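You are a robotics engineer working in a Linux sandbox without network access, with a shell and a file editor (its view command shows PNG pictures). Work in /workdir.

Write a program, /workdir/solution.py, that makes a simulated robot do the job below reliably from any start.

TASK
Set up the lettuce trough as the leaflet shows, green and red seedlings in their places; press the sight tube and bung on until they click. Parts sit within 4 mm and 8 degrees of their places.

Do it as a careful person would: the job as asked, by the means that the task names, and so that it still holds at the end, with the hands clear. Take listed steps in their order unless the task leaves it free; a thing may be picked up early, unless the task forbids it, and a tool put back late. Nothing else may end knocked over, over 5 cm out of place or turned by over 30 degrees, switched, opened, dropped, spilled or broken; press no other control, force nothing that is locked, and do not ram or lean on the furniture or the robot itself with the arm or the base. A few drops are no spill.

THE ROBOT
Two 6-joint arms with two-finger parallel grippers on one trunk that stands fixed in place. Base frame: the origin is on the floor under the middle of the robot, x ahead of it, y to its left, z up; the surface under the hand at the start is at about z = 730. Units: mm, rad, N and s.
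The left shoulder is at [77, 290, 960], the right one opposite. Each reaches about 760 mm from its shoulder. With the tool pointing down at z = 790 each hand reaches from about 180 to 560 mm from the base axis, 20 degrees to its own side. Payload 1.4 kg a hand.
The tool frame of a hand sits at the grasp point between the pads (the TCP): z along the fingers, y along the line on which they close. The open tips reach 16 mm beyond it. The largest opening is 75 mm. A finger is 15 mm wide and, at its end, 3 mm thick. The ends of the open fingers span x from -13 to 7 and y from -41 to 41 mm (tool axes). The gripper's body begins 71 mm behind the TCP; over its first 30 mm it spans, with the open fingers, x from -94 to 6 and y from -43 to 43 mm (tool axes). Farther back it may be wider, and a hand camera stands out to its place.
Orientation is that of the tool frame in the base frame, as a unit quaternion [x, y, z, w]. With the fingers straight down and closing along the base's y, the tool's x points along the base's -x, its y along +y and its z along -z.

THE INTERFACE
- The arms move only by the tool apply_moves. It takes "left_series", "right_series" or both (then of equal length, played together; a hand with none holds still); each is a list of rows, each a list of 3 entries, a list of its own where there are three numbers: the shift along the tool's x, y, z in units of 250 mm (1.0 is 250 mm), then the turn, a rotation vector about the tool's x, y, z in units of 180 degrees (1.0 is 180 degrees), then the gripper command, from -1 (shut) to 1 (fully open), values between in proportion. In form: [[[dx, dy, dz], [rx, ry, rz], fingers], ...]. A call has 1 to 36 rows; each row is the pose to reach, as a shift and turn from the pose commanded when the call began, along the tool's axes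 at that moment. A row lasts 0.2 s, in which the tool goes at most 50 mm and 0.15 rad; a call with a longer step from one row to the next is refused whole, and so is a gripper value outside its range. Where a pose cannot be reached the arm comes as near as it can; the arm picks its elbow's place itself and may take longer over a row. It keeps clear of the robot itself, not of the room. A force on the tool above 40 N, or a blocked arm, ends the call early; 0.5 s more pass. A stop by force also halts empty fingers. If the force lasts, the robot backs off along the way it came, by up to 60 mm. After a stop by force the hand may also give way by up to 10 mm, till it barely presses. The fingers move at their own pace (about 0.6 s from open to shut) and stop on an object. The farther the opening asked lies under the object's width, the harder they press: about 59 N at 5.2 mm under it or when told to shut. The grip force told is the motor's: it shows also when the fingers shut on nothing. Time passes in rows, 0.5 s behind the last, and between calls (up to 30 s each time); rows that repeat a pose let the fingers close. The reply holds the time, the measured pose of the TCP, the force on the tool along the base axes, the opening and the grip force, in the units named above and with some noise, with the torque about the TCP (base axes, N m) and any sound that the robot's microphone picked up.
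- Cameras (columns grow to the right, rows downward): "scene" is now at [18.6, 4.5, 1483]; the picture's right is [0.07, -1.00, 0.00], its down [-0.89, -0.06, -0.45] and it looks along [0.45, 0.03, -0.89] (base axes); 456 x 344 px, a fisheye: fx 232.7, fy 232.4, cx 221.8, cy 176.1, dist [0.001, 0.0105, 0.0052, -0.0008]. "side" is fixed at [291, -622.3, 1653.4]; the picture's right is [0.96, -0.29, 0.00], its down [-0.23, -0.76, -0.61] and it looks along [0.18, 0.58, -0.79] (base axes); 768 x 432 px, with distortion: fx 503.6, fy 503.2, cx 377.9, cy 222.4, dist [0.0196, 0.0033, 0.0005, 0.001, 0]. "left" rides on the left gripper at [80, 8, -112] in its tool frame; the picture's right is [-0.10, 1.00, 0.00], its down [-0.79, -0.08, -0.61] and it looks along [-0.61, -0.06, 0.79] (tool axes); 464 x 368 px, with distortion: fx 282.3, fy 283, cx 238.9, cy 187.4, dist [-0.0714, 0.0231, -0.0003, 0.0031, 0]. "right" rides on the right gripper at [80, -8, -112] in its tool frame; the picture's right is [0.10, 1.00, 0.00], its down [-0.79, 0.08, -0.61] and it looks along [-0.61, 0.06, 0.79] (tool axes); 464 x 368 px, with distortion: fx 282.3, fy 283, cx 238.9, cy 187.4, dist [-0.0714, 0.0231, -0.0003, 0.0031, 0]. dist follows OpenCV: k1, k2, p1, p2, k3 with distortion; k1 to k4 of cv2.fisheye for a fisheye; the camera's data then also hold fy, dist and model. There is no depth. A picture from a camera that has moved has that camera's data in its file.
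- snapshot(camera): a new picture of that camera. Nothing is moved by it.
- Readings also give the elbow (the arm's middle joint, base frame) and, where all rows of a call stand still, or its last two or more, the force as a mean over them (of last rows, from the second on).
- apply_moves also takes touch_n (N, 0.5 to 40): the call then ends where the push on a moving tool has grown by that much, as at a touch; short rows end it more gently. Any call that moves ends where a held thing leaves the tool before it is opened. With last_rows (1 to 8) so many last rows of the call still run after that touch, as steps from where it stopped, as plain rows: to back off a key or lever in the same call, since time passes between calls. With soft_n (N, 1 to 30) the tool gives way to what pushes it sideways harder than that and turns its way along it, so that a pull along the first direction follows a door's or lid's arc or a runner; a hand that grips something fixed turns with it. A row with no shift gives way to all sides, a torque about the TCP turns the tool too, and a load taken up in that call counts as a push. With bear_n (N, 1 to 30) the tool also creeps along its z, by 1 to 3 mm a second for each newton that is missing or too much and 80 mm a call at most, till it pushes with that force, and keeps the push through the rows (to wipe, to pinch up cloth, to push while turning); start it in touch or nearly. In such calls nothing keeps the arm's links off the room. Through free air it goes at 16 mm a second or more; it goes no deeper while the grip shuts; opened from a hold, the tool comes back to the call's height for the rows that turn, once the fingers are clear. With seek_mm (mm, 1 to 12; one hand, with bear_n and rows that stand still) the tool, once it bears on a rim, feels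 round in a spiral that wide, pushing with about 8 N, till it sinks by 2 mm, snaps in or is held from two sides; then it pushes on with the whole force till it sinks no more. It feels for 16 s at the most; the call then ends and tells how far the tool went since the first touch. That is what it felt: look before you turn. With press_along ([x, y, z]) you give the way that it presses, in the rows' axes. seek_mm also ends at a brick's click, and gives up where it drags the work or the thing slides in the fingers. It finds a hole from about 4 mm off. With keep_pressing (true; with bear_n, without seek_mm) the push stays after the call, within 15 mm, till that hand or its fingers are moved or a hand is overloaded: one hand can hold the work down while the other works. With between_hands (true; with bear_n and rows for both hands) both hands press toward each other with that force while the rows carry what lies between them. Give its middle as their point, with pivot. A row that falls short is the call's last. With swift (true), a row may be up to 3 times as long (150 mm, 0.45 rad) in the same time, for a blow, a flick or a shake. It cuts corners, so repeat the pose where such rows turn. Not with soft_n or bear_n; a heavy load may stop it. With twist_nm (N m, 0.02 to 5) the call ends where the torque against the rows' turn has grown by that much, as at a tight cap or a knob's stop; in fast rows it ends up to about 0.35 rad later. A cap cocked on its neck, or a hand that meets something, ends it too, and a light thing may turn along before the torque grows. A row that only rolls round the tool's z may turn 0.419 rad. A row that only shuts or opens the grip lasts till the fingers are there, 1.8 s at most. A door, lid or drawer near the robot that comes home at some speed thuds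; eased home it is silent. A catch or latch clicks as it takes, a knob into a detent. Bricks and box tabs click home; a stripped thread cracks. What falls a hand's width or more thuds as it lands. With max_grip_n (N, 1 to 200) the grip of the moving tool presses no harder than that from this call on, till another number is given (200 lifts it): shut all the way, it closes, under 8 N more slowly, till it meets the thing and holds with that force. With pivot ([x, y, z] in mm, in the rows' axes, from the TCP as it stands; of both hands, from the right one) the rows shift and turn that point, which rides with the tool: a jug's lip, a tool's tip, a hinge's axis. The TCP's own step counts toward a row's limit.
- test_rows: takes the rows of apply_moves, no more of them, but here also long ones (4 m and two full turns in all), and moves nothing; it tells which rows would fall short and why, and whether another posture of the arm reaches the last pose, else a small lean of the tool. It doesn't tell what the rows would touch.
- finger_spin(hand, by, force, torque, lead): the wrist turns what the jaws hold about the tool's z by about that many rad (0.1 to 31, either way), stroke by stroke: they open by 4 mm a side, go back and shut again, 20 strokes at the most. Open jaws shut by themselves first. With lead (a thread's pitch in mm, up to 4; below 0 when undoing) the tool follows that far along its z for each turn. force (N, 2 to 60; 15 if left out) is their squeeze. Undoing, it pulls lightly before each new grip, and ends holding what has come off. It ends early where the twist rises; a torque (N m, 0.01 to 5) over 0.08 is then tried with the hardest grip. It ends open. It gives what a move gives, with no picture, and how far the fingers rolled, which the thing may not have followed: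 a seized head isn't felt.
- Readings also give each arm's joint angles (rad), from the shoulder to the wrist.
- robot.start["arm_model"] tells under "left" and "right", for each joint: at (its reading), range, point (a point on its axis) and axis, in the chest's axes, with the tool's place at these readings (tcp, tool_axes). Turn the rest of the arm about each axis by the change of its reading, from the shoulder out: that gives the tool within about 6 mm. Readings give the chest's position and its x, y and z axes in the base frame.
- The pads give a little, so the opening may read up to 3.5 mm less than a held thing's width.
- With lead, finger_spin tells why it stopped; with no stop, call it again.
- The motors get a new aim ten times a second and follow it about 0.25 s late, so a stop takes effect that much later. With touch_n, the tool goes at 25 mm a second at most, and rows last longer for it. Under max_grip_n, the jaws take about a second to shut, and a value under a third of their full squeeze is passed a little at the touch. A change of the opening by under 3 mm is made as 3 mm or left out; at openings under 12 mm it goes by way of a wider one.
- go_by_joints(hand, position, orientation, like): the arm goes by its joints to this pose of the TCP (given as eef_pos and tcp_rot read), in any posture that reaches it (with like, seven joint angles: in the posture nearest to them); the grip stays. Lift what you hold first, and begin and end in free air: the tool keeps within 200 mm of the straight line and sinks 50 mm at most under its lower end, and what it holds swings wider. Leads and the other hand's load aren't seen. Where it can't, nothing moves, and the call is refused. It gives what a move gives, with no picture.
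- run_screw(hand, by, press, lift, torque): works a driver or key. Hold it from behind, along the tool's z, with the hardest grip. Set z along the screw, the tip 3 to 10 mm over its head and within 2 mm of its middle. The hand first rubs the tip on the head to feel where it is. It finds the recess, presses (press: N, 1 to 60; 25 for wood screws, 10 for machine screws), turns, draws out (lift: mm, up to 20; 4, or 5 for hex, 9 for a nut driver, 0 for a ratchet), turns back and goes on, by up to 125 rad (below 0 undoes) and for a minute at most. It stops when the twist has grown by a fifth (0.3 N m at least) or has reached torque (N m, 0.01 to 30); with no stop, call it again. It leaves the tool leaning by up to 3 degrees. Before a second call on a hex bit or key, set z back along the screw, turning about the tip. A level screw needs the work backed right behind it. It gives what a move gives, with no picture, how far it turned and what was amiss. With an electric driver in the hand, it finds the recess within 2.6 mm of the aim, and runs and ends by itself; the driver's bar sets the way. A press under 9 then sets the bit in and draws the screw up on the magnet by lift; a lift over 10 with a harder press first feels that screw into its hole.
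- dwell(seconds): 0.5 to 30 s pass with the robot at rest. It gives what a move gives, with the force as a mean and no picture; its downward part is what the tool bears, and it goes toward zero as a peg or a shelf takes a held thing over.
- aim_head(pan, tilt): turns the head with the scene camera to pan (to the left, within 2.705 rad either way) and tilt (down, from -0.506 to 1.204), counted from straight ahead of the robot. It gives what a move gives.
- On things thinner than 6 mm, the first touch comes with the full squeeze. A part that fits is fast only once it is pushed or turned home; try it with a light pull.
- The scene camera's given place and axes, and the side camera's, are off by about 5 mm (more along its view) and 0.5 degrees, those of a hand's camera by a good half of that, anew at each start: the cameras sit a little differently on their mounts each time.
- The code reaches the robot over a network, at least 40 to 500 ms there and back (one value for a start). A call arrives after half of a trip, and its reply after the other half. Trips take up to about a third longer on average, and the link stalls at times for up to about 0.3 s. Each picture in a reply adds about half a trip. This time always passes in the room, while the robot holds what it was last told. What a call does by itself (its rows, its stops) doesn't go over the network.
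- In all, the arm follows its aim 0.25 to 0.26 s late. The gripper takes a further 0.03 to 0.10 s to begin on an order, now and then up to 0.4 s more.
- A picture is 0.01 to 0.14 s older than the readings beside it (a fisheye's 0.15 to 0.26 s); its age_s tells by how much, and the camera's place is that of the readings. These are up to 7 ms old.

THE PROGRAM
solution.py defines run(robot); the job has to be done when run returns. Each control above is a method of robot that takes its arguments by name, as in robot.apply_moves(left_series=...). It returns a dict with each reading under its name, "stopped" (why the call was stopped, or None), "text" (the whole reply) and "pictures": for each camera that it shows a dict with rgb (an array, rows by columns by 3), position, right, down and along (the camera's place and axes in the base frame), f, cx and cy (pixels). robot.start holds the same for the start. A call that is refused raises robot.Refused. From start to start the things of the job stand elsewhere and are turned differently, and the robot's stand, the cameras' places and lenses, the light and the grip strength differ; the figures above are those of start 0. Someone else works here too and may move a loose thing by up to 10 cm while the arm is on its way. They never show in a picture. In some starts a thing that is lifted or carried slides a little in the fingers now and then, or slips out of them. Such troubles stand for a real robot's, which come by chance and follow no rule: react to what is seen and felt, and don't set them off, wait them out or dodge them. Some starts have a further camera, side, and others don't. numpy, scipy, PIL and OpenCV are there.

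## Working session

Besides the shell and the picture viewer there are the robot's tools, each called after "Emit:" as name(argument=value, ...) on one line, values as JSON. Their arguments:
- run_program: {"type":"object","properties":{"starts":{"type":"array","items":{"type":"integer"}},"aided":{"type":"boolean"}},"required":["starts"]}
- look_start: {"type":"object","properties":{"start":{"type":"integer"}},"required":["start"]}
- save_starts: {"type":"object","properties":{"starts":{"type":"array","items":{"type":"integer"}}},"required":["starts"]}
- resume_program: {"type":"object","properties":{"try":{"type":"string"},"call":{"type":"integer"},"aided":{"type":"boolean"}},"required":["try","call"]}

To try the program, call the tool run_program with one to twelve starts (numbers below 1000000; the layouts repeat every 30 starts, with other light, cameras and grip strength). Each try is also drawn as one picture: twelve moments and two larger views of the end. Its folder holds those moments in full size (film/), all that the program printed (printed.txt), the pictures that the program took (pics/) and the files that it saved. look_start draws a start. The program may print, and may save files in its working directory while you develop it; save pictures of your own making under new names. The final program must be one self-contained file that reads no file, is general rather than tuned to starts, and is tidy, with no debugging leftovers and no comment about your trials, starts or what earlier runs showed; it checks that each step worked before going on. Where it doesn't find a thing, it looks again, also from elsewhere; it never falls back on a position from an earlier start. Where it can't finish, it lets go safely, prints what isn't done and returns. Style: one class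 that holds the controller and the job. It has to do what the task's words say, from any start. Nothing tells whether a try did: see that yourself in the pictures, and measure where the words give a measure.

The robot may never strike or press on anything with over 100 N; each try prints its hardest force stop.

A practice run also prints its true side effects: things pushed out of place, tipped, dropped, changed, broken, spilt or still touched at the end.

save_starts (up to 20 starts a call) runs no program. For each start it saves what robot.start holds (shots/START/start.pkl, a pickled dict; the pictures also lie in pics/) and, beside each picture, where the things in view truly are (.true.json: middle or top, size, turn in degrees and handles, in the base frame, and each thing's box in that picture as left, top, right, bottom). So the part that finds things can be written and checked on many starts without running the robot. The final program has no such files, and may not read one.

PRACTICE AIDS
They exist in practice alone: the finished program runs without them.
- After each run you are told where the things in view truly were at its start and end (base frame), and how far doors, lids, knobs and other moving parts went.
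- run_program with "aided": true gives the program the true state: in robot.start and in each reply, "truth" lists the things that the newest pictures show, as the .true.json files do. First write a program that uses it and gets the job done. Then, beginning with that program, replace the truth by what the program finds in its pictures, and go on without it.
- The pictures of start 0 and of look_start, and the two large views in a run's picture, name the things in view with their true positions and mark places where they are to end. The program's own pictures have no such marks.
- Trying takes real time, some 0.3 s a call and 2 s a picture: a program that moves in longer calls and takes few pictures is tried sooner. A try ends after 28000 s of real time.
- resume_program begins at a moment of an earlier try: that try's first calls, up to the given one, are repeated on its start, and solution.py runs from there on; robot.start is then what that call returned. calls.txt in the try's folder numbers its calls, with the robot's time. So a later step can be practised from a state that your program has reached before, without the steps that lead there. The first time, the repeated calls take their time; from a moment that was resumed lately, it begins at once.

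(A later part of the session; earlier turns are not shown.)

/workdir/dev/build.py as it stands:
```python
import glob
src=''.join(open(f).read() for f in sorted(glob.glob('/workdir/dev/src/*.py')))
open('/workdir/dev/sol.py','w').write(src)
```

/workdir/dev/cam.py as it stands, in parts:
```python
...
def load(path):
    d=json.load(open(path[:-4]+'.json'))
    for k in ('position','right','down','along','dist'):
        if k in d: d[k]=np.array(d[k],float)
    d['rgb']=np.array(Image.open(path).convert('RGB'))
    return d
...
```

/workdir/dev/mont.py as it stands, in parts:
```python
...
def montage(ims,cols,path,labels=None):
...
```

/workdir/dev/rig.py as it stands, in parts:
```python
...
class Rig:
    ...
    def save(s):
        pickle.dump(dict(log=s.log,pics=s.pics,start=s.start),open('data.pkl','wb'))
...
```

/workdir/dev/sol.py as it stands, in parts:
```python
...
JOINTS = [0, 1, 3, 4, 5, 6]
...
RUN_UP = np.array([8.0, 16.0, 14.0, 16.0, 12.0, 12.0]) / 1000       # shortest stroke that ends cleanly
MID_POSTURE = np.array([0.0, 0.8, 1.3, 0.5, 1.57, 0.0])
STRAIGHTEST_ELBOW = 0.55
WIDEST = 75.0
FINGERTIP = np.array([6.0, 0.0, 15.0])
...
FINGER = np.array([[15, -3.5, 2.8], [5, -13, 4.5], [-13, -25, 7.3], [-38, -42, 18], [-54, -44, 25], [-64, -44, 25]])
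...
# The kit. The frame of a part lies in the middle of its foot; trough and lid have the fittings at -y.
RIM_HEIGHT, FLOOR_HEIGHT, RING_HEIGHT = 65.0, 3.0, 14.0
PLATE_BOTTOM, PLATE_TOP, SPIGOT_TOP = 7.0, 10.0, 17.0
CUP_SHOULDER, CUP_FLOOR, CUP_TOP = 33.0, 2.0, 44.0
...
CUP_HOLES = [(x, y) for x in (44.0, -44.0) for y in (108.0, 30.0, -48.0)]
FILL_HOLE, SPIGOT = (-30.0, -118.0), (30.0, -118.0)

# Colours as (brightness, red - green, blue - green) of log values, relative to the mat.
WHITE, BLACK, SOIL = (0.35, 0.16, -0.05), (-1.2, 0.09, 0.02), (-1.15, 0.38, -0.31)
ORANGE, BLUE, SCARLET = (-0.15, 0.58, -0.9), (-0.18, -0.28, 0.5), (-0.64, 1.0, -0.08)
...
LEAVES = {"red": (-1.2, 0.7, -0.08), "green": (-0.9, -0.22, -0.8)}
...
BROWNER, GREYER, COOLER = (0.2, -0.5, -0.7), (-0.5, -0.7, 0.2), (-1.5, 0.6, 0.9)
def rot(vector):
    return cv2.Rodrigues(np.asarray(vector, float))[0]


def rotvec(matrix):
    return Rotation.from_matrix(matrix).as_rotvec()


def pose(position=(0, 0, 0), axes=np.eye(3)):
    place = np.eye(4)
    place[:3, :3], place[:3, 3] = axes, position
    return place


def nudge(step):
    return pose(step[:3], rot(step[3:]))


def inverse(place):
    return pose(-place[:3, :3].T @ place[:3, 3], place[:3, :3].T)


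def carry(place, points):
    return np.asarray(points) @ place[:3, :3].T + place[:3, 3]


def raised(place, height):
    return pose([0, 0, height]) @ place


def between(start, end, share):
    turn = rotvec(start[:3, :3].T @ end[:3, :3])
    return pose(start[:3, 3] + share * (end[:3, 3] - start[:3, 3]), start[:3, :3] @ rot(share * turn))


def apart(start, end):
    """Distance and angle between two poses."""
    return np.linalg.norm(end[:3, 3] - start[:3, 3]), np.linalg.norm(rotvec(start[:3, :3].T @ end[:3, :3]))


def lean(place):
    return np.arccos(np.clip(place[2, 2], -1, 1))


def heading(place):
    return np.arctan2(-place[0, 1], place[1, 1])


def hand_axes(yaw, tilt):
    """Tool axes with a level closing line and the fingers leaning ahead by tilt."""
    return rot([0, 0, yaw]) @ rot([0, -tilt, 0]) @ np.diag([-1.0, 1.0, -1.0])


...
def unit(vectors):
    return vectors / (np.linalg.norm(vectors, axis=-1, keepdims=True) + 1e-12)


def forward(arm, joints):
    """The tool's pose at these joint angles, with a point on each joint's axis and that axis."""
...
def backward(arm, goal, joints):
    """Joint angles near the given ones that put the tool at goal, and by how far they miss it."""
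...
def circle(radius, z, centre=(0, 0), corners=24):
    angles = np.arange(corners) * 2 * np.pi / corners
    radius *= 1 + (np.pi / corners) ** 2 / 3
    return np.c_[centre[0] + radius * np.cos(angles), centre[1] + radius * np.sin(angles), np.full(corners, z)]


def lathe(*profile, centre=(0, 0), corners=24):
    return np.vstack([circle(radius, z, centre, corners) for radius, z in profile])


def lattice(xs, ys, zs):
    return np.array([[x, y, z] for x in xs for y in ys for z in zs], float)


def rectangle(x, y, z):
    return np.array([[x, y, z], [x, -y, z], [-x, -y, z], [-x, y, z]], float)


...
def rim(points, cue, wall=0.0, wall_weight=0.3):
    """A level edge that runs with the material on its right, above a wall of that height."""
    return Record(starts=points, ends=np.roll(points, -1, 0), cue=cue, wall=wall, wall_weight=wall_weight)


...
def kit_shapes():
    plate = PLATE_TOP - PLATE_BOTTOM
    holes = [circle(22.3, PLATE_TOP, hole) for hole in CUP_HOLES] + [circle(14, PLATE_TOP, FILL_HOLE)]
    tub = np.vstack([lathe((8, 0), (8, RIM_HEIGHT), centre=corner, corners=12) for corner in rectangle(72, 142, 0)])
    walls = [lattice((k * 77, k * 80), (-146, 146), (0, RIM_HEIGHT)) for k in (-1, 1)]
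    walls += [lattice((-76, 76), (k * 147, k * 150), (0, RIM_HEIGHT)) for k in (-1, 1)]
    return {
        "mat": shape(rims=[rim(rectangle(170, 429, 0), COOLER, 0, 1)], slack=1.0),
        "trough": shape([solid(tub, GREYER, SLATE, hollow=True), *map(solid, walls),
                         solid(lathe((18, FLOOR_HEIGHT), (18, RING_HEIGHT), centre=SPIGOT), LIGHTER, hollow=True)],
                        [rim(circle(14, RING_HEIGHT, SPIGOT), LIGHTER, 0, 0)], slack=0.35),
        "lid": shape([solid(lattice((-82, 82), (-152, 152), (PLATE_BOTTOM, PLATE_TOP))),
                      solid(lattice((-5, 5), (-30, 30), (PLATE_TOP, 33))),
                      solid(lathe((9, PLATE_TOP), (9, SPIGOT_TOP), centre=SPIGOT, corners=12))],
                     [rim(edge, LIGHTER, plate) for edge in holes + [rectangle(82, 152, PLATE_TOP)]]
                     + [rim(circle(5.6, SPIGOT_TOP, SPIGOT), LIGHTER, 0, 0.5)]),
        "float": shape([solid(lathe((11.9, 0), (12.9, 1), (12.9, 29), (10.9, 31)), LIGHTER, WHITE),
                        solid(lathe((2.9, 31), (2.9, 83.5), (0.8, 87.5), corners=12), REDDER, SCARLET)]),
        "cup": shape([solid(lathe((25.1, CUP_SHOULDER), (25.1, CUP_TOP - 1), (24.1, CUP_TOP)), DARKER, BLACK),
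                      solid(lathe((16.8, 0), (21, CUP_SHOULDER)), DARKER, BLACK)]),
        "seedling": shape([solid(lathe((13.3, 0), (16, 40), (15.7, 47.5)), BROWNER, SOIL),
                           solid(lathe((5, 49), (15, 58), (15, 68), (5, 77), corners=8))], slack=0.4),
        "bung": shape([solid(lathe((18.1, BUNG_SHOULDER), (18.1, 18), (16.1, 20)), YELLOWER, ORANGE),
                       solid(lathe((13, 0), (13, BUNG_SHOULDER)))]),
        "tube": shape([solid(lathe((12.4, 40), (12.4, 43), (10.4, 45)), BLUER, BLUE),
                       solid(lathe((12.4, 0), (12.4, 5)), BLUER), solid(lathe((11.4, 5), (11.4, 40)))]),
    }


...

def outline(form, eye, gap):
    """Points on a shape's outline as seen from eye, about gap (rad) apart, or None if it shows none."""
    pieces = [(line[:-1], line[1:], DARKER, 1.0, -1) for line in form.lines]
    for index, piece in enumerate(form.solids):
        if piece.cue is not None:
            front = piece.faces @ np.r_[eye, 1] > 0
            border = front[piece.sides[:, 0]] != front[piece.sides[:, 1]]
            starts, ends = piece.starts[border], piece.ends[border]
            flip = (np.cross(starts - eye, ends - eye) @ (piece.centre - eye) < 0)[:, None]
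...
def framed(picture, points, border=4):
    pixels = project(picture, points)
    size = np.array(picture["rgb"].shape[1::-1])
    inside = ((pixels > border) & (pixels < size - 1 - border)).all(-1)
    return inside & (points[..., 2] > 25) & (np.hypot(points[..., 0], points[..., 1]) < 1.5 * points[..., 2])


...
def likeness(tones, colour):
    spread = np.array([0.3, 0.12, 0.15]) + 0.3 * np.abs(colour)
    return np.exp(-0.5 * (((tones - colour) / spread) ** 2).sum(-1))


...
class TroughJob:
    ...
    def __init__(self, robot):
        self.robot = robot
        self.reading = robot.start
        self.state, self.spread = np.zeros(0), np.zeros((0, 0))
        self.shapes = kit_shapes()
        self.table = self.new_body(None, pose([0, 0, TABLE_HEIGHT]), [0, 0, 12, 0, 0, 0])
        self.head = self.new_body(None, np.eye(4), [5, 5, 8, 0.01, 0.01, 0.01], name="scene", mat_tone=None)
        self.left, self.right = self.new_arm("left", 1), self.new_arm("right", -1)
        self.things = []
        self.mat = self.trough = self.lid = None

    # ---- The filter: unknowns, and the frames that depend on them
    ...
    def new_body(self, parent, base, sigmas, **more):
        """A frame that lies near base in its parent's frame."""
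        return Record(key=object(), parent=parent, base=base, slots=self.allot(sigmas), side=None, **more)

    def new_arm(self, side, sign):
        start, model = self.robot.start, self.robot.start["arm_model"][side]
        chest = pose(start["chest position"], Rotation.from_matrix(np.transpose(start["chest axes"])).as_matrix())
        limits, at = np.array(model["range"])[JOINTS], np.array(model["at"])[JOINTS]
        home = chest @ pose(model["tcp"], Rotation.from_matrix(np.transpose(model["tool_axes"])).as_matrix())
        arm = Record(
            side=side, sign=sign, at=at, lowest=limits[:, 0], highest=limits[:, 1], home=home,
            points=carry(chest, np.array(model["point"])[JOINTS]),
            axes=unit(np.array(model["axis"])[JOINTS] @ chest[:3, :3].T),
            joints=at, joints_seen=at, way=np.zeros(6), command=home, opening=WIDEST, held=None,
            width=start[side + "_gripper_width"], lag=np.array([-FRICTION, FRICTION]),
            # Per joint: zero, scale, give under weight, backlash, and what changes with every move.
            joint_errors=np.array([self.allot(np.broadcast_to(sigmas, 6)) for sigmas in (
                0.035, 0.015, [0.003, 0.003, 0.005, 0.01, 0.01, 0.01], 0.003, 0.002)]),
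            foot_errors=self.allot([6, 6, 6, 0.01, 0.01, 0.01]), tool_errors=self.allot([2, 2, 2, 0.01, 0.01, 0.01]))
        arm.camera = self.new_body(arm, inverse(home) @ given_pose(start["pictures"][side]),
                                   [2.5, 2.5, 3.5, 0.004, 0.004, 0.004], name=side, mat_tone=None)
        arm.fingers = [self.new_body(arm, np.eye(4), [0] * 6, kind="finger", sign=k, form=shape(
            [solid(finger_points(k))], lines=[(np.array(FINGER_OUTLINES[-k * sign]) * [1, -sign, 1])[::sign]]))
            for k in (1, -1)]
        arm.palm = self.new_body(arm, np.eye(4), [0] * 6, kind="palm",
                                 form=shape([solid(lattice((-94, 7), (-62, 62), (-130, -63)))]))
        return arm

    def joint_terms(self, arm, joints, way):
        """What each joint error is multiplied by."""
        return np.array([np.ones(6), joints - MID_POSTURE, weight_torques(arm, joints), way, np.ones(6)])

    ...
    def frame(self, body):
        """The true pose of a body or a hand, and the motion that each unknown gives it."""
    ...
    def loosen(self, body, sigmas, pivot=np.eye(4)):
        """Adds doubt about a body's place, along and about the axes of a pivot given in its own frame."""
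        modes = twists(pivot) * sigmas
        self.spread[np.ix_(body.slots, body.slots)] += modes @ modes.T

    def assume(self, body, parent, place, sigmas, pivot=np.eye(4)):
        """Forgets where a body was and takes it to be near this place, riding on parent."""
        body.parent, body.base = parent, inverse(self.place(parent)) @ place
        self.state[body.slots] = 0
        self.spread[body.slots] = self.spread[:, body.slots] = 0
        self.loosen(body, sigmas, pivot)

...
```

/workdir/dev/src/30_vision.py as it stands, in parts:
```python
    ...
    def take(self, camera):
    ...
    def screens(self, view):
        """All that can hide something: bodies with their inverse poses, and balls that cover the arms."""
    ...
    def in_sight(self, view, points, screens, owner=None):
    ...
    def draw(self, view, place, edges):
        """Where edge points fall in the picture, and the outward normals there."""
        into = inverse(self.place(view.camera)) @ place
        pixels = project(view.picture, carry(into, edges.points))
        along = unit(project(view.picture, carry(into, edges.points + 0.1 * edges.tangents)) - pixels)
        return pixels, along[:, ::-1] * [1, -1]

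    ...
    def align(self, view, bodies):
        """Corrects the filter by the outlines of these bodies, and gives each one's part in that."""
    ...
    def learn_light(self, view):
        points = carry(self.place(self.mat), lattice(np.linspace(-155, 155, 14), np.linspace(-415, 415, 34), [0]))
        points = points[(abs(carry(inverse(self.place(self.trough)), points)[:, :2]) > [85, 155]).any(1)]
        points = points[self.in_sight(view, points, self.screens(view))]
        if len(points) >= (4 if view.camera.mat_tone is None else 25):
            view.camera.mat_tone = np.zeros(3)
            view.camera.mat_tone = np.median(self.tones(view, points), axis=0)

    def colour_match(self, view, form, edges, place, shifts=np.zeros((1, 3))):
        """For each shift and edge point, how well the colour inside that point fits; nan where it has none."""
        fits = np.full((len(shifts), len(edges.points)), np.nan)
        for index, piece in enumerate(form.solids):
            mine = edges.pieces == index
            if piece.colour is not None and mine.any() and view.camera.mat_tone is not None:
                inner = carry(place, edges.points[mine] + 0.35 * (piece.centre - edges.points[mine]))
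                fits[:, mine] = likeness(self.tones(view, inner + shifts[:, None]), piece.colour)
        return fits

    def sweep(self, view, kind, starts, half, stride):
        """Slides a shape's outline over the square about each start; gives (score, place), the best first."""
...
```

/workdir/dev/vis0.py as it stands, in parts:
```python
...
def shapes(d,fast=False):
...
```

View /tmp/a.png

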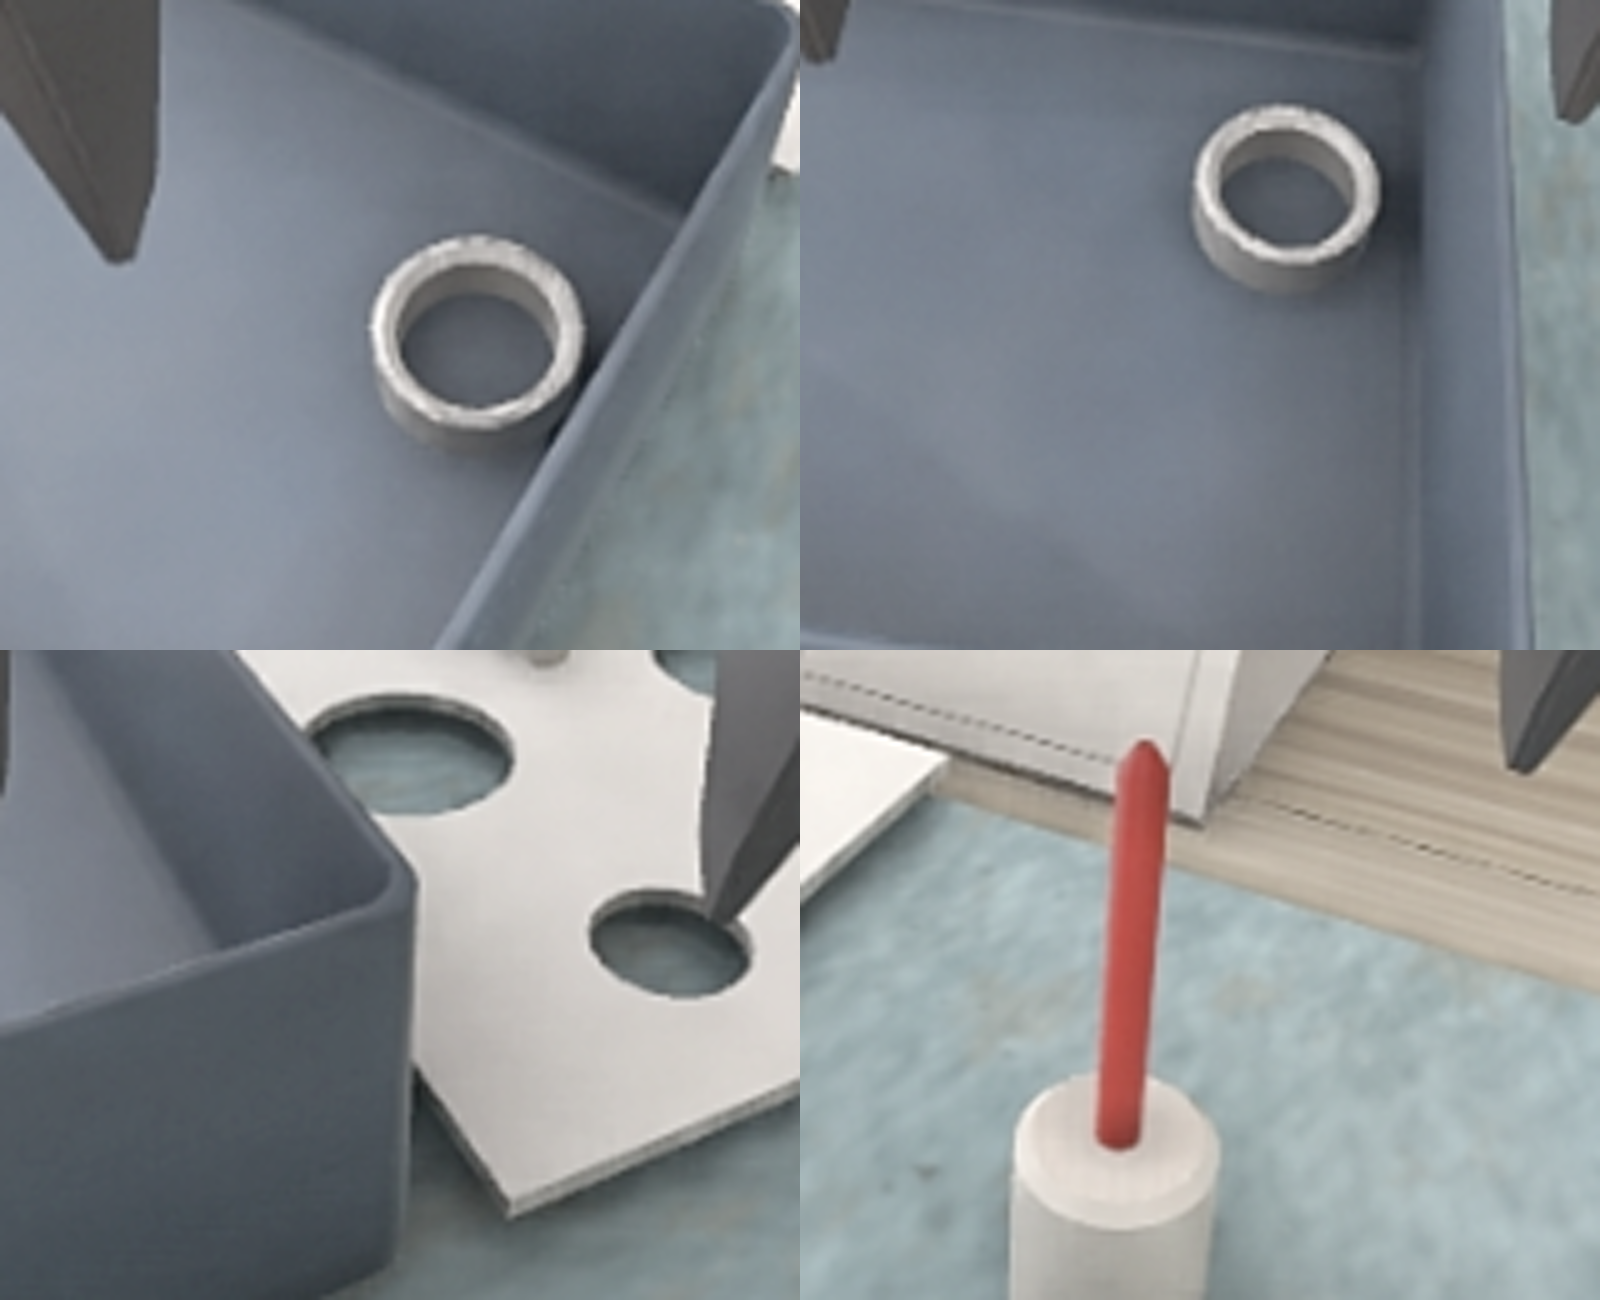

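```bash
cd /workdir/dev; python3 - <<'E'
def sub(f,a,b):
    s=open('src/'+f).read();assert a in s,(f,a);open('src/'+f,'w').write(s.replace(a,b))
sub('00_head.py','65.0, 3.0, 14.0','65.0, 3.0, 14.5')
sub('00_head.py','7.0, 10.0, 17.0','6.0, 10.0, 17.0')
sub('00_head.py','''
# Colours as''','''PLANTING = ["red", "green", "red", "green", "red", "green"]   # the leaflet's view from above, as CUP_HOLES
# How many there are; their height and radius; where the fingertips go, the width there and the grip.
PARTS = {
    "float": Record(count=1, height=88, radius=13, bite=62, width=6, grip=40),
    "lid": Record(count=1, height=33, radius=82, bite=14, width=60, grip=200),
    "cup": Record(count=6, height=44, radius=25, bite=28, width=50, grip=10),
    "seedling": Record(count=6, height=77, radius=16, bite=32, width=32, grip=6),
    "bung": Record(count=1, height=20, radius=18, bite=8, width=36, grip=200),
    "tube": Record(count=1, height=45, radius=13, bite=22, width=25, grip=30)}

# Colours as''')
sub('10_geom.py','rim(rectangle(170, 429, 0), COOLER, 0, 1)','rim(rectangle(169.5, 429, 0), COOLER, 2, 0.3)')
sub('10_geom.py','lathe((12.4, 40), (12.4, 43), (10.4, 45))','lathe((12, 40), (12, 43), (10.2, 45))')
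sub('10_geom.py','lathe((12.4, 0), (12.4, 5))','lathe((12.2, 0), (12.2, 5))')
sub('10_geom.py','''def outline(form''','''def hand_cloud(opening):
    """Balls (x, y, z, radius) over a hand's surface; the fingertips, which work close to things, count less."""
    balls = []
    for z in (15, 5, -5, -15, -27, -40, -54):
        far, thick = (np.interp(-z, -FINGER[:, 0], FINGER[:, k]) for k in (1, 2))
        sides = [sign * (opening / 2 + y) for sign in (1, -1) for y in (0, thick)]
        balls += [[*point, -6 if z > 0 else 0] for point in lattice(np.linspace(7, far, 3), sides, [z])]
    balls += [[*point, 0] for point in lattice((7, -25, -60, -94), np.linspace(-62, 62, 9), (-64, -82, -100))]
    balls += [[-44, 0, z, 40] for z in (-120, -160, -200)] + [[x, 0, -119, 9] for x in range(0, 80, 12)]
    return np.array(balls + [[86, y, -120, 17] for y in (-7, 7)], float)


def outline(form''')
sub('20_filter.py','[5, 5, 8, 0.01, 0.01, 0.01], name="scene"','[6, 6, 8, 0.016, 0.012, 0.012], name="scene"')
sub('20_filter.py','''        self.things = []
        self.mat = self.trough = self.lid = None
''','''        self.things = [self.new_thing(kind) for kind in ("trough", "mat")]
        self.things += [self.new_thing(kind) for kind, part in PARTS.items() for _ in range(part.count)]
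        self.trough, self.mat, self.lid = (self.all_of(kind)[0] for kind in ("trough", "mat", "lid"))
''')
sub('20_filter.py','''    def new_arm(''','''    def new_thing(self, kind):
        return self.new_body(self.table, np.eye(4), [0] * 6, kind=kind, form=self.shapes[kind], lost=True, colour=None)

    def all_of(self, kind):
        return [thing for thing in self.things if thing.kind == kind]

    def new_arm(''')
sub('30_vision.py','0.35 * (piece.centre','0.5 * (piece.centre')
E
cat > src/35_look.py <<'E'
    def refit(self, view, thing, to_beat=0.45):
        """Looks for a thing near where it should be. Keeps the result, and gives its part, only if it fits well."""
        saved = self.state.copy(), self.spread.copy()
        if thing.parent.side:
            self.loosen(thing, [3, 0.5, 3, 0.02, 0.15, 0.03], inverse(thing.base))
        elif thing.parent is self.table:
            self.loosen(thing, [6, 6, 0, 0, 0, 0.03])
        else:
            self.loosen(thing, [3, 3, 3, 0.02, 0.02, 0.02])
        parts = self.align(view, [thing])
        if parts and len(parts[0].matched) >= 8 and parts[0].match >= to_beat + 0.15:
            return parts[0]
        self.state, self.spread = saved
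        return None

    def look(self, camera):
        """Takes a picture and corrects all estimates; a thing that it shows to be gone is marked as lost."""
        view, arm = self.take(camera), camera.parent
        bodies = [thing for thing in self.things if not thing.lost]
        if arm and arm.width > 70:
            bodies += arm.fingers
        saved = self.state.copy(), self.spread.copy()
        view.parts = self.align(view, bodies)
        self.learn_light(view)
        doubtful = [part for part in view.parts
                    if part.body.kind not in ("mat", "finger") and len(part.matched) >= 10 and part.match < 0.55]
        if doubtful:
            self.state, self.spread = saved
            view.parts = self.align(view, [body for body in bodies if all(body is not part.body for part in doubtful)])
        for part in doubtful:
            thing = part.body
            better = self.refit(view, thing, max(part.match, 0.45))
            view.parts.append(better or part)
            if not better:
                fits = np.nan_to_num(self.colour_match(view, thing.form, part.edges, self.place(thing))[0])
                thing.lost = np.mean(part.matched | (fits > 0.4)) < (0.3 if thing.form.rims else 0.5)
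        for part in view.parts:
            if part.body.kind == "seedling" and part.match > 0.7:
                self.read_leaves(view, part.body)
        return view

    def shown(self, view, thing):
        """Whether the picture shows the thing where it is thought to be."""
        return any(part.body is thing and part.matched.sum() >= 6 and part.match >= 0.5 for part in view.parts)

    def read_leaves(self, view, seedling):
        points = carry(self.place(seedling), lattice((-5, 0, 5), (-5, 0, 5), (56, 61, 66)))
        points = points[self.in_sight(view, points, self.screens(view), seedling)]
        if len(points) >= 12 and view.camera.mat_tone is not None:
            tones = self.tones(view, points)
            for colour, leaf in LEAVES.items():
                seedling.votes[colour] += likeness(tones, leaf).mean()

    def is_free(self, kind, place):
        """Whether a part could stand here, given where the others are."""
        for thing in self.things:
            if not thing.lost and thing is not self.mat:
                x, y, z = carry(inverse(self.place(thing)), place[:3, 3])
                if thing.form.rims:
                    gap = np.hypot(max(abs(x) - 80, 0), max(abs(y) - 150, 0))
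                else:
                    gap = np.hypot(x, y) - PARTS[thing.kind].radius
                if abs(z) < 30 and gap < PARTS[kind].radius - 4:
                    return False
        return True

    def spot(self, view):
        """Searches a picture for everything that is lost."""
        for thing in (self.lid, self.trough, self.mat):
            if thing.lost and view.camera is self.head:
                z = self.place(self.table)[2, 3]
                starts = [pose(point, rot([0, 0, angle])) for point in lattice((330, 450, 570, 690), (-120, 0, 120), [z])
                          for angle in np.radians(np.arange(-30, 31, 3))]
                for score, place in self.sweep(view, thing.kind, starts, 60, 5)[:3]:
                    if thing.lost and score > 0.45:
                        self.adopt(view, thing, place)
        if self.mat.lost or self.trough.lost:
            return
        self.learn_light(view)
        cells = lattice(range(320, 780, 40), range(-560, 580, 40), [self.place(self.table)[2, 3]])
        cells = cells[framed(view.picture, carry(inverse(self.place(view.camera)), cells + [0, 0, 20]), -10)]
        for kind in ("seedling", "cup", "bung", "float", "tube"):
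            missing = [thing for thing in self.all_of(kind) if thing.lost]
            for score, place in self.sweep(view, kind, map(pose, cells), 21, 2) if missing else []:
                if missing and score > 0.5 and self.is_free(kind, place):
                    missing.sort(key=lambda thing: apart(self.place(thing), place)[0])
                    if self.adopt(view, missing[0], place):
                        missing.pop(0)

    def adopt(self, view, thing, place):
        """Takes a lost thing to stand at this place if its outline bears that out."""
        before = thing.parent, self.place(thing)
        self.assume(thing, self.table, place, [0] * 6)
        thing.lost, thing.votes = False, dict.fromkeys(LEAVES, 0.0)
        if not self.refit(view, thing, 0.55):
            self.assume(thing, *before, [0] * 6)
            thing.lost = True
        elif thing.kind == "seedling":
            self.read_leaves(view, thing)
        return not thing.lost

E
sed -i 's/lost=True, colour=None)/lost=True)/' src/20_filter.py
cat > src/40_move.py <<'E'
    # ---- Moving

    def note(self, reply):
        self.reading = reply
        for arm in (self.left, self.right):
            axes = Rotation.from_quat(reply[arm.side + "_tcp_rot"]).as_matrix()
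            rough = np.array(reply[arm.side + "_joint angles"])[JOINTS]
            arm.joints = backward(arm, pose(reply[arm.side + "_eef_pos"], axes), rough)[0]
            arm.width = reply[arm.side + "_gripper_width"]

    def send(self, arm, commands, **options):
        """Runs through commanded tool poses, one a row where the steps allow. False if the call was stopped."""
        poses = []
        for start, end in zip([arm.command] + commands, commands):
            distance, angle = apart(start, end)
            count = 1 + int(max(distance / 48, angle / 0.145))
            poses += [between(start, end, (k + 1) / count) for k in range(count)]
        while poses:
            steps = [inverse(arm.command) @ place for place in poses[:36]]
            rows = [[(step[:3, 3] / 250).tolist(), (rotvec(step[:3, :3]) / np.pi).tolist(),
                     2 * arm.opening / WIDEST - 1] for step in steps]
            self.note(self.robot.apply_moves(**{arm.side + "_series": rows}, **options))
            if self.reading["stopped"]:
                arm.command = forward(arm, arm.joints)[0]
                return False
            arm.command, poses = poses[len(steps) - 1], poses[36:]
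        return True

    def joints_for(self, arm, place, near, way=np.zeros(6)):
        """The readings at which the hand truly is at this place, or None where it doesn't reach."""
        goal = inverse(self.foot(arm)) @ place @ inverse(nudge(self.state[arm.tool_errors]))
        true, miss = backward(arm, goal, near)
        joints = true - (self.joint_terms(arm, near, way) * self.state[arm.joint_errors]).sum(0)
        joints = true - (self.joint_terms(arm, joints, way) * self.state[arm.joint_errors]).sum(0)
        inside = (joints > arm.lowest + 0.05).all() and (joints < arm.highest - 0.05).all()
        return joints if miss < 0.5 and inside and joints[2] > STRAIGHTEST_ELBOW else None

    def within_reach(self, arm, place, near):
        """This place, drawn toward the shoulder as far as it takes to reach it, and the joints for it."""
        inward = pose(4 * unit((arm.points[1] - place[:3, 3]) * [1, 1, 0]))
        for _ in range(40):
            joints = self.joints_for(arm, place, near)
            if joints is not None:
                return place, joints
            place = inward @ place
        raise RuntimeError(f"the {arm.side} hand can't reach {place[:3, 3].round()}")

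    def follow(self, arm, path, **options):
        """Moves through joint readings. The commands lead by what friction takes, and ease off at the end."""
        middle, half = arm.lag.mean(0), (arm.lag[1] - arm.lag[0]) / 2
        commands, lead = [], np.zeros(6)
        for before, joints in zip([arm.joints] + path, path):
            step = joints - before
            lead = np.where(abs(step) > 0.0008, np.sign(step), lead)
            commands.append(joints + middle + lead * half)
        arm.way = np.where(lead == 0, arm.way, lead)
        commands += [commands[-1]] * 2 + [path[-1] + middle]
        return self.send(arm, [forward(arm, joints)[0] for joints in commands], **options)

    def settle(self, arm, goal):
        """Comes down on a place exactly: each joint ends on a clean stroke, and its lag is learnt from the result."""
        height = np.clip(self.place(arm)[2, 3] - goal[2, 3], 10, 70)
        above = self.within_reach(arm, raised(goal, height), arm.joints)[1]
        end = self.within_reach(arm, goal, arm.joints)[1]
        way = np.sign(np.where(abs(end - above) > 0.004, end - above, end - arm.joints))
        end = end - way * self.state[arm.joint_errors[3]]
        start = end - way * np.maximum(abs(end - above), RUN_UP)
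        path = [(arm.joints + start) / 2, start, start] + list(np.linspace(start, end, 3 + int(height / 14))[1:])
        if not self.follow(arm, path):
            return False
        arm.lag[(way > 0).astype(int), np.arange(6)] += 0.6 * np.clip(end - arm.joints, -0.01, 0.01)
        return True

    def slide(self, arm, goal, pace=12.0):
        """Moves the hand straight to a place, by pace (mm) a row."""
        start, path = self.place(arm), [arm.joints]
        count = 1 + int(apart(start, goal)[0] / pace)
        for k in range(count):
            path.append(self.within_reach(arm, between(start, goal, (k + 1) / count), path[-1])[1])
        return self.follow(arm, path[1:])

    def obstacles(self, arm, spared=None):
        return [(inverse(self.place(thing)), piece) for thing in self.things
                if not thing.lost and thing is not spared and thing.parent is not arm
                for piece in thing.form.solids if not piece.hollow]

    def clearance(self, obstacles, balls, place):
        """The least gap between balls that ride with the hand and the table or the obstacles."""
        points = carry(place, balls[:, :3])
        gap = (points[:, 2] - balls[:, 3]).min() - self.place(self.table)[2, 3]
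        for into, piece in obstacles:
            local = carry(into, points)
            near = np.linalg.norm(local - piece.centre, axis=1) - balls[:, 3] < piece.radius + 25
            if near.any():
                gaps = (local[near] @ piece.planes[:, :3].T + piece.planes[:, 3]).max(1) - balls[near, 3]
                gap = min(gap, gaps.min())
        return gap

    def travel(self, arm, goal):
        """Goes up, across at the lowest height that is clear of everything, and down to goal."""
        start, obstacles, balls = self.place(arm), self.obstacles(arm), hand_cloud(max(arm.opening, arm.width))
        balls[:, 3] = np.maximum(balls[:, 3], 0)
        if arm.held:
            foot = lattice(np.linspace(-82, 82, 15), np.linspace(-152, 152, 27), [0]) if arm.held is self.lid \
                else lathe((PARTS[arm.held.kind].radius, 0), (6, 0), corners=12)
            balls = np.vstack([balls, np.c_[carry(inverse(start) @ self.place(arm.held), foot), np.zeros(len(foot))]])
        distance, angle = apart(start, goal)
        shares = (1 - np.cos(np.linspace(0, np.pi, 3 + int(max(distance / 26, angle / 0.08))))) / 2
        for level in min(start[2, 3], goal[2, 3]) + np.arange(0, 200, 10):
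            ends = [raised(place, max(level - place[2, 3], 0)) for place in (start, goal)]
            if all(self.clearance(obstacles, balls, between(*ends, share)) > 15 for share in shares):
                break
        places = [between(start, ends[0], share) for share in np.linspace(0, 1, 2 + int(apart(start, ends[0])[0] / 22))[1:]]
        places += [between(*ends, share) for share in shares]
        places += [between(ends[1], goal, share) for share in np.linspace(0, 1, 2 + int(apart(ends[1], goal)[0] / 18))]
        path = [arm.joints]
        for place in places:
            path.append(self.within_reach(arm, place, path[-1])[1])
        return self.follow(arm, path[1:])

    def set_fingers(self, arm, opening, grip=200):
        arm.opening = opening
        return self.send(arm, [arm.command] * 2, max_grip_n=grip)

    def bearing(self, arm, point):
        return np.arctan2(*(point[:2] - arm.points[0, :2])[::-1])

    def viewpoint(self, arm, point, distance, slope, yaw=None):
        """The place of the hand from which its camera sees a point just below the fingertips."""
        axes = hand_axes(self.bearing(arm, point) if yaw is None else yaw, 1.1 - slope)
        return pose(point - axes @ (arm.camera.base[:3, 3] + distance * np.array([-0.45, 0, 0.89])), axes)

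    def rest_place(self, arm):
        return pose([260, arm.sign * 450, self.place(self.table)[2, 3] + 240], hand_axes(0, 0))

    def park(self, arm):
        if apart(self.place(arm), self.rest_place(arm))[0] > 60:
            self.travel(arm, self.rest_place(arm))

    def wake(self):
        """Takes both hands out of the head's view; going by joints also makes their commanded poses known."""
        for arm in (self.left, self.right):
            arm.command = self.rest_place(arm)
            self.note(self.robot.go_by_joints(hand=arm.side, position=arm.command[:3, 3].tolist(),
                                              orientation=Rotation.from_matrix(arm.command[:3, :3]).as_quat().tolist()))
        self.note(self.robot.aim_head(pan=0, tilt=0.95))

E
cat > src/50_job.py <<'E'
    # ---- Finding, taking and placing

    def lost(self):
        return [thing for thing in self.things if thing.lost]

    def search(self):
        """Looks for what is lost: with the head, then from several places with each free hand."""
        if not self.lost():
            return
        for arm in (self.left, self.right):
            self.park(arm)
        self.spot(self.look(self.head))
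        for ahead, aside in ((30, 300), (130, 270), (-40, 400), (0, 120)):
            for arm in (self.left, self.right):
                if self.lost() and not self.trough.lost and not arm.held:
                    arm.opening = WIDEST
                    point = self.place(self.trough)[:3, 3] + [ahead, arm.sign * aside, 0]
                    self.travel(arm, self.viewpoint(arm, point, 340, 0.85))
                    self.spot(self.look(arm.camera))
                    if aside < 200:
                        self.park(arm)

    def holds(self, arm, kind, place, tilt):
        """Places of the hand that hold a part standing at this place, the most natural first."""
        point = carry(place, [0, 0, PARTS[kind].bite])
        turns = np.radians([0, 12, -12, 24, -24, 36, -36, 50, -50])
        yaws = [heading(place)] if kind == "lid" else self.bearing(arm, point) + turns
        return [pose(point - hand_axes(yaw, tilt) @ FINGERTIP, hand_axes(yaw, tilt)) for yaw in yaws]

    def roomiest(self, arm, places, opening, obstacles, lift):
        """Of the places that the hand reaches, also lifted, the one with most room: (room, place)."""
        best, balls = (-100, None), hand_cloud(opening)
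        for rank, place in enumerate(places):
            room = min(self.clearance(obstacles, balls, place), 14) - 0.6 * rank
            if room > best[0] and all(self.joints_for(arm, raised(place, up), MID_POSTURE) is not None
                                      for up in (0, lift)):
                best = room, place
        return best

    def plan_hold(self, arm, thing, seat):
        """The place of the hand, in the part's frame, that suits both where it stands and its seat."""
        part, obstacles, best = PARTS[thing.kind], self.obstacles(arm, thing), (-8, None)
        for tilt in np.radians(np.arange(20, 61, 3)):
            room, hold = self.roomiest(arm, self.holds(arm, thing.kind, self.place(thing), tilt),
                                       min(part.width + 24, WIDEST), obstacles, 60)
            if room - 6 * tilt > best[0]:
                room = min(room, self.roomiest(arm, self.holds(arm, thing.kind, seat, tilt),
                                               part.width + 10, obstacles, 50)[0])
                if room - 6 * tilt > best[0]:
                    best = room - 6 * tilt, inverse(self.place(thing)) @ hold
        return best[1]

    def offset(self, arm, goal):
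        """How far the hand is from goal: ahead, sideways and up."""
        return rot([0, 0, -heading(goal)]) @ (self.place(arm)[:3, 3] - goal[:3, 3])

    def fetch(self, arm, thing, seat):
        """Takes a part and lifts it a little. False if it isn't in the hand after that."""
        part, hold = PARTS[thing.kind], self.plan_hold(arm, thing, seat)
        if hold is None:
            return False
        arm.opening = min(part.width + 24, WIDEST)
        self.travel(arm, raised(self.place(thing) @ hold, part.height - part.bite + 16))
        planned = self.place(thing)
        for attempt in range(5):
            view = self.look(arm.camera)
            if thing.lost or not self.shown(view, thing) or apart(planned, self.place(thing))[0] > 15:
                self.spot(view)
                return False
            if (abs(self.offset(arm, self.place(thing) @ hold)) < np.array([2.5, 3.5, 2.5]) + 0.4 * attempt).all():
                break
            self.settle(arm, self.place(thing) @ hold)
        else:
            return False
        self.set_fingers(arm, 0, part.grip)
        if not -6 < arm.width - part.width < 4:
            self.set_fingers(arm, min(part.width + 24, WIDEST))
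            return False
        hand, place = self.place(arm), self.place(thing)
        aside = (inverse(hand) @ place @ [0, 0, part.bite, 1])[1]
        place = pose(-aside * hand[:3, 1]) @ place
        self.assume(thing, arm, place, [1.2, 0.5, 1.2, 0.012, 0.03, 0.012], inverse(place) @ hand)
        arm.held = thing
        self.slide(arm, raised(hand, 20), 7)
        return self.still_held(arm, self.look(arm.camera))

    def still_held(self, arm, view):
        thing = arm.held
        if arm.width > PARTS[thing.kind].width - 6 and arm.width > 2 and not thing.lost:
            return True
        self.assume(thing, self.table, self.place(thing), [0] * 6)
        thing.lost, arm.held = True, None
        return False

    def hand_for(self, arm, seat, yaw=None):
        """The place of the hand that puts what it holds on seat; a round part is turned so that the hand has that yaw."""
        hold = inverse(self.place(arm.held)) @ self.place(arm)
        return seat @ pose(axes=rot([0, 0, 0 if yaw is None else yaw - heading(seat @ hold)])) @ hold

    def choose_yaw(self, arm, seat):
        yaws = self.bearing(arm, seat[:3, 3]) + np.radians([0, 12, -12, 24, -24, 36, -36, 50, -50])
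        places = [self.hand_for(arm, seat, yaw) for yaw in yaws]
        place = self.roomiest(arm, places, arm.width + 10, self.obstacles(arm), 40)[1]
        return heading(places[0] if place is None else place)

    def misfit(self, thing, seat):
        """How far a part's foot is beside and above its seat, and how much it leans."""
        there = inverse(seat) @ self.place(thing)
        return np.hypot(*there[:2, 3]), there[2, 3], lean(there)

    def line_up(self, arm, target, yaw, tolerance, cameras):
        """Brings the held part to target(), looking and correcting till it is within tolerance. False if it fell."""
        for attempt in range(6):
            for camera in cameras:
                if not self.still_held(arm, self.look(camera)):
                    return False
            beside, above, _ = self.misfit(arm.held, target())
            if beside < tolerance + 0.2 * attempt and abs(above) < 3 or attempt == 5:
                return True
            self.settle(arm, self.hand_for(arm, target(), yaw))

    def let_go(self, arm, parent, seat, sigmas):
        """Opens the fingers; the part is then expected at seat, riding on parent."""
        thing, arm.held = arm.held, None
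        self.set_fingers(arm, min(arm.width + 14, WIDEST), PARTS[thing.kind].grip)
        self.assume(thing, parent, seat, sigmas)
        part = PARTS[thing.kind]
        self.slide(arm, raised(self.place(arm), part.height - part.bite + 15))
        arm.opening = min(part.width + 30, WIDEST)
        return self.look(arm.camera)

    def drop_in(self, arm, thing, parent, spot, entry, release, tolerance):
        """Takes a round part and sets it into its seat, which lies at spot in parent's frame."""
        def seat(height=0.0):
            return self.place(parent) @ pose(np.add(spot, [0, 0, height]))
        if not self.fetch(arm, thing, seat(release)):
            return False
        yaw = self.choose_yaw(arm, seat(release))
        self.travel(arm, self.hand_for(arm, seat(entry + 25), yaw))
        if not self.line_up(arm, lambda: seat(entry + 5), yaw, tolerance, [arm.camera]):
            return False
        self.slide(arm, self.hand_for(arm, seat(release), yaw), 8)
        self.look(arm.camera)
        self.let_go(arm, parent, seat(), [1, 1, 1.5, 0.03, 0.03, 0])
        return True

E
cat > wrap.py <<'E'
"""development wrapper: logging, overlays, truth comparison"""
import sys,time,pickle,os,traceback
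import sol
from sol import *
from PIL import Image
np.set_printoptions(precision=1,suppress=True,linewidth=200)
NAMES={'lettuce trough':'trough','level float':'float','trough lid':'lid','net cup':'cup','sight tube':'tube'}
class Spy:
    def __init__(s,robot,log): s._r=robot;s._log=log;s.start=robot.start;s.Refused=robot.Refused;s.n=0;s.truth=None
    def __getattr__(s,name):
        f=getattr(s._r,name)
        def g(**kw):
            r=f(**kw);s.n+=1;s._log.append((name,kw,r))
            if 'truth' in r: s.truth=r['truth']
            if name!='snapshot':
                t=[l for l in r['text'].split('\n') if not l.startswith(('left','right','chest','head','time','stops so','truth'))]
                if t: print('   #',s.n,'TEXT',t)
            return r
        return g
def overlay(j,v,sc=1.5):
    im=cv2.resize(v.picture['rgb'],None,fx=sc,fy=sc,interpolation=cv2.INTER_CUBIC)
    for p in getattr(v,'parts',[]):
        px,n=j.draw(v,j.place(p.body),p.edges)
        for u,m in zip(px,p.matched):
            if np.abs(u).max()<2000: cv2.circle(im,tuple((((u+.5)*sc-.5)*16).astype(int)),13,(255,255,0) if m else (255,0,255),-1,cv2.LINE_AA,4)
    return im if v.camera.name=='scene' else im[::-1,::-1]
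class Mixin:
    quiet=False
    def setup(s):
        os.makedirs('ov',exist_ok=True);s.t0=time.time()
    def say(s,*a): print('#%d t%.0f'%(s.robot.n,s.reading['time']),*a)
    def look(s,camera):
        b0=s.place(camera);before=[t for t in s.things if t.lost]
        v=super().look(camera);b1=s.place(camera)
        Image.fromarray(overlay(s,v)).save('ov/%03d.jpg'%s.robot.n,quality=88)
        s.say('look',camera.name,'jump',(b1-b0)[:3,3],'%.1f'%np.degrees(apart(b0,b1)[1]),' '.join(f'{p.body.kind[:4]}{len(p.matched)}:{p.match:.2f}' for p in v.parts if p.match<.8 or p.body.parent.side),*['LOST '+t.kind for t in s.things if t.lost and all(t is not b for b in before)],s.compare(v))
        return v
    def compare(s,v):
        T=s.robot.truth
        if not T: return ''
        T=T['things'] if isinstance(T,dict) else T
        tr=[t for t in T if t['name']=='lettuce trough']
        if tr: s.ref=pose(np.array(tr[0]['centre'])-[0,0,34],rot([0,0,np.radians(tr[0]['yaw']+90)]))
        if not hasattr(s,'ref') or s.trough.lost: return ''
        out=''
        for th in s.things:
            if th.parent is s.table and th is not getattr(s,'focus',None) or th.lost or th.kind=='bung' or th.parent is not s.table and not th.parent.side and th is not getattr(s,'focus',None): continue
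            c=carry(inverse(s.place(s.trough))@s.place(th),[0,0,{'cup':22.5}.get(th.kind,PARTS[th.kind].height/2)])
            m=[(carry(inverse(s.ref),t['centre']),t) for t in T if NAMES.get(t['name'],'seedling' if 'seedling' in t['name'] else '')==th.kind]
            if m:
                b,t=min(m,key=lambda a:np.linalg.norm(a[0]-c));out+=f' | {th.kind} true {b} tilt {t["tilt"]} err {c-b} lean {np.degrees(lean(s.place(th))):.1f}'
        return out
    def adopt(s,view,thing,place):
        r=super().adopt(view,thing,place);s.say('adopt',thing.kind,place[:3,3],r);return r
    def settle(s,arm,goal,*a,**k):
        r=super().settle(arm,goal,*a,**k);s.say('settle',arm.side,'off',s.offset(arm,goal),'ang %.1f'%np.degrees(apart(s.place(arm),goal)[1]),'lag',(arm.lag*1000).round().astype(int).tolist());return r
    def slide(s,arm,goal,*a,**k):
        r=super().slide(arm,goal,*a,**k);s.say('slide',arm.side,'off',s.offset(arm,goal),'F',s.reading[arm.side+'_wrist_force'],'w',arm.width);return r
    def travel(s,arm,goal,*a,**k):
        r=super().travel(arm,goal,*a,**k);s.say('travel',arm.side,goal[:3,3],'off',s.offset(arm,goal),'w',arm.width);return r
    def set_fingers(s,arm,*a,**k):
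        r=super().set_fingers(arm,*a,**k);s.say('fingers',a,'w',arm.width,'f',s.reading[arm.side+'_grasp_force']);return r
    def plan_hold(s,arm,thing,*a,**k):
        s.focus=thing;h=super().plan_hold(arm,thing,*a,**k)
        if h is None: s.say('PLAN',thing.kind,None)
        else: M=s.place(thing)@h;s.say('PLAN',thing.kind,s.place(thing)[:3,3],'yaw %.0f tilt %.0f room %.0f'%(np.degrees(heading(M)),180-np.degrees(lean(M)),s.clearance(s.obstacles(arm,thing),hand_cloud(min(75,PARTS[thing.kind].width+24)),M)),'real %.0f'%(time.time()-s.t0))
        return h
    def misfit(s,thing,seat):
        r=super().misfit(thing,seat);there=inverse(seat)@s.place(thing);s.say('misfit',thing.kind,there[:3,3],'lean %.1f'%np.degrees(r[2]),'yaw %.1f'%np.degrees(heading(there)) if thing.kind=='lid' else '');return r
    def store(s,name='state.pkl'):
        d={k:v for k,v in vars(s).items() if k!='robot'};pickle.dump(d,open(name,'wb'))
class Job(Mixin,TroughJob): pass
def launch(robot,script,state=None):
    log=[];spy=Spy(robot,log)
    if state:
        j=Job.__new__(Job);vars(j).update(pickle.load(open(state,'rb')));j.robot=spy;spy.n=j.calls
    else: j=Job(spy)
    j.setup()
    try: script(j)
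    except Exception: traceback.print_exc(file=sys.stdout)
    pickle.dump(dict(start=dict(robot.start),log=log),open('log.pkl','wb'))
    print('real %.0f sim %.0f calls %d'%(time.time()-j.t0,j.reading['time'],spy.n))
def mark(j,name):
    j.calls=j.robot.n;j.store(name+'.pkl');print('MARK',name,'call',j.calls)
E
cat > ov.py <<'E'
import sys,glob,numpy as np
from PIL import Image
from mont import montage
run=glob.glob(f'/workdir/runs/{int(sys.argv[1]):03d}_*')[0]
fs=sorted(glob.glob(run+'/ov/*.jpg'));a=sys.argv[2]
if '-' in a: lo,hi=map(int,a.split('-'));fs=[f for f in fs if lo<=int(f[-7:-4])<=hi]
else: fs=[f for f in fs if int(f[-7:-4]) in list(map(int,a.split(',')))]
fs=fs[:12];cols=2 if len(fs)<=4 else 3 if len(fs)<=9 else 4;sc={2:1,3:.8,4:.62}[cols]
ims=[Image.open(f) for f in fs];ims=[np.array(i.resize((int(i.width*sc),int(i.height*sc)),Image.LANCZOS)) for i in ims]
montage(ims,cols,'/tmp/a.png',[f[-7:-4] for f in fs])
E
python3 build.py; cat > /workdir/solution.py <<'E'
import sys
sys.path.insert(0,'/workdir/dev')
from wrap import *
def script(j):
    j.wake();j.search();mark(j,'found')
    for t in j.things: print(t.kind,t.lost,j.place(t)[:3,3],getattr(t,'votes','') if t.kind=='seedling' else '')
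    j.drop_in(j.right,j.all_of('float')[0],j.trough,[*SPIGOT,FLOOR_HEIGHT],RING_HEIGHT-FLOOR_HEIGHT,0,1.2)
    j.travel(j.right,j.viewpoint(j.right,carry(j.place(j.trough),[10,-110,80]),270,.65,.8));j.look(j.right.camera)
    mark(j,'float')
    seat=j.place(j.trough)@pose([0,0,RIM_HEIGHT-PLATE_BOTTOM])
    if j.fetch(j.left,j.lid,seat):
        j.look(j.right.camera);mark(j,'lidheld')
        j.travel(j.left,j.hand_for(j.left,raised(seat,50)))
        j.look(j.left.camera);j.look(j.right.camera);j.look(j.head);mark(j,'lidover')
def run(robot): launch(robot,script)
E
python3 -c "import wrap"
```

```text
(no output)
```

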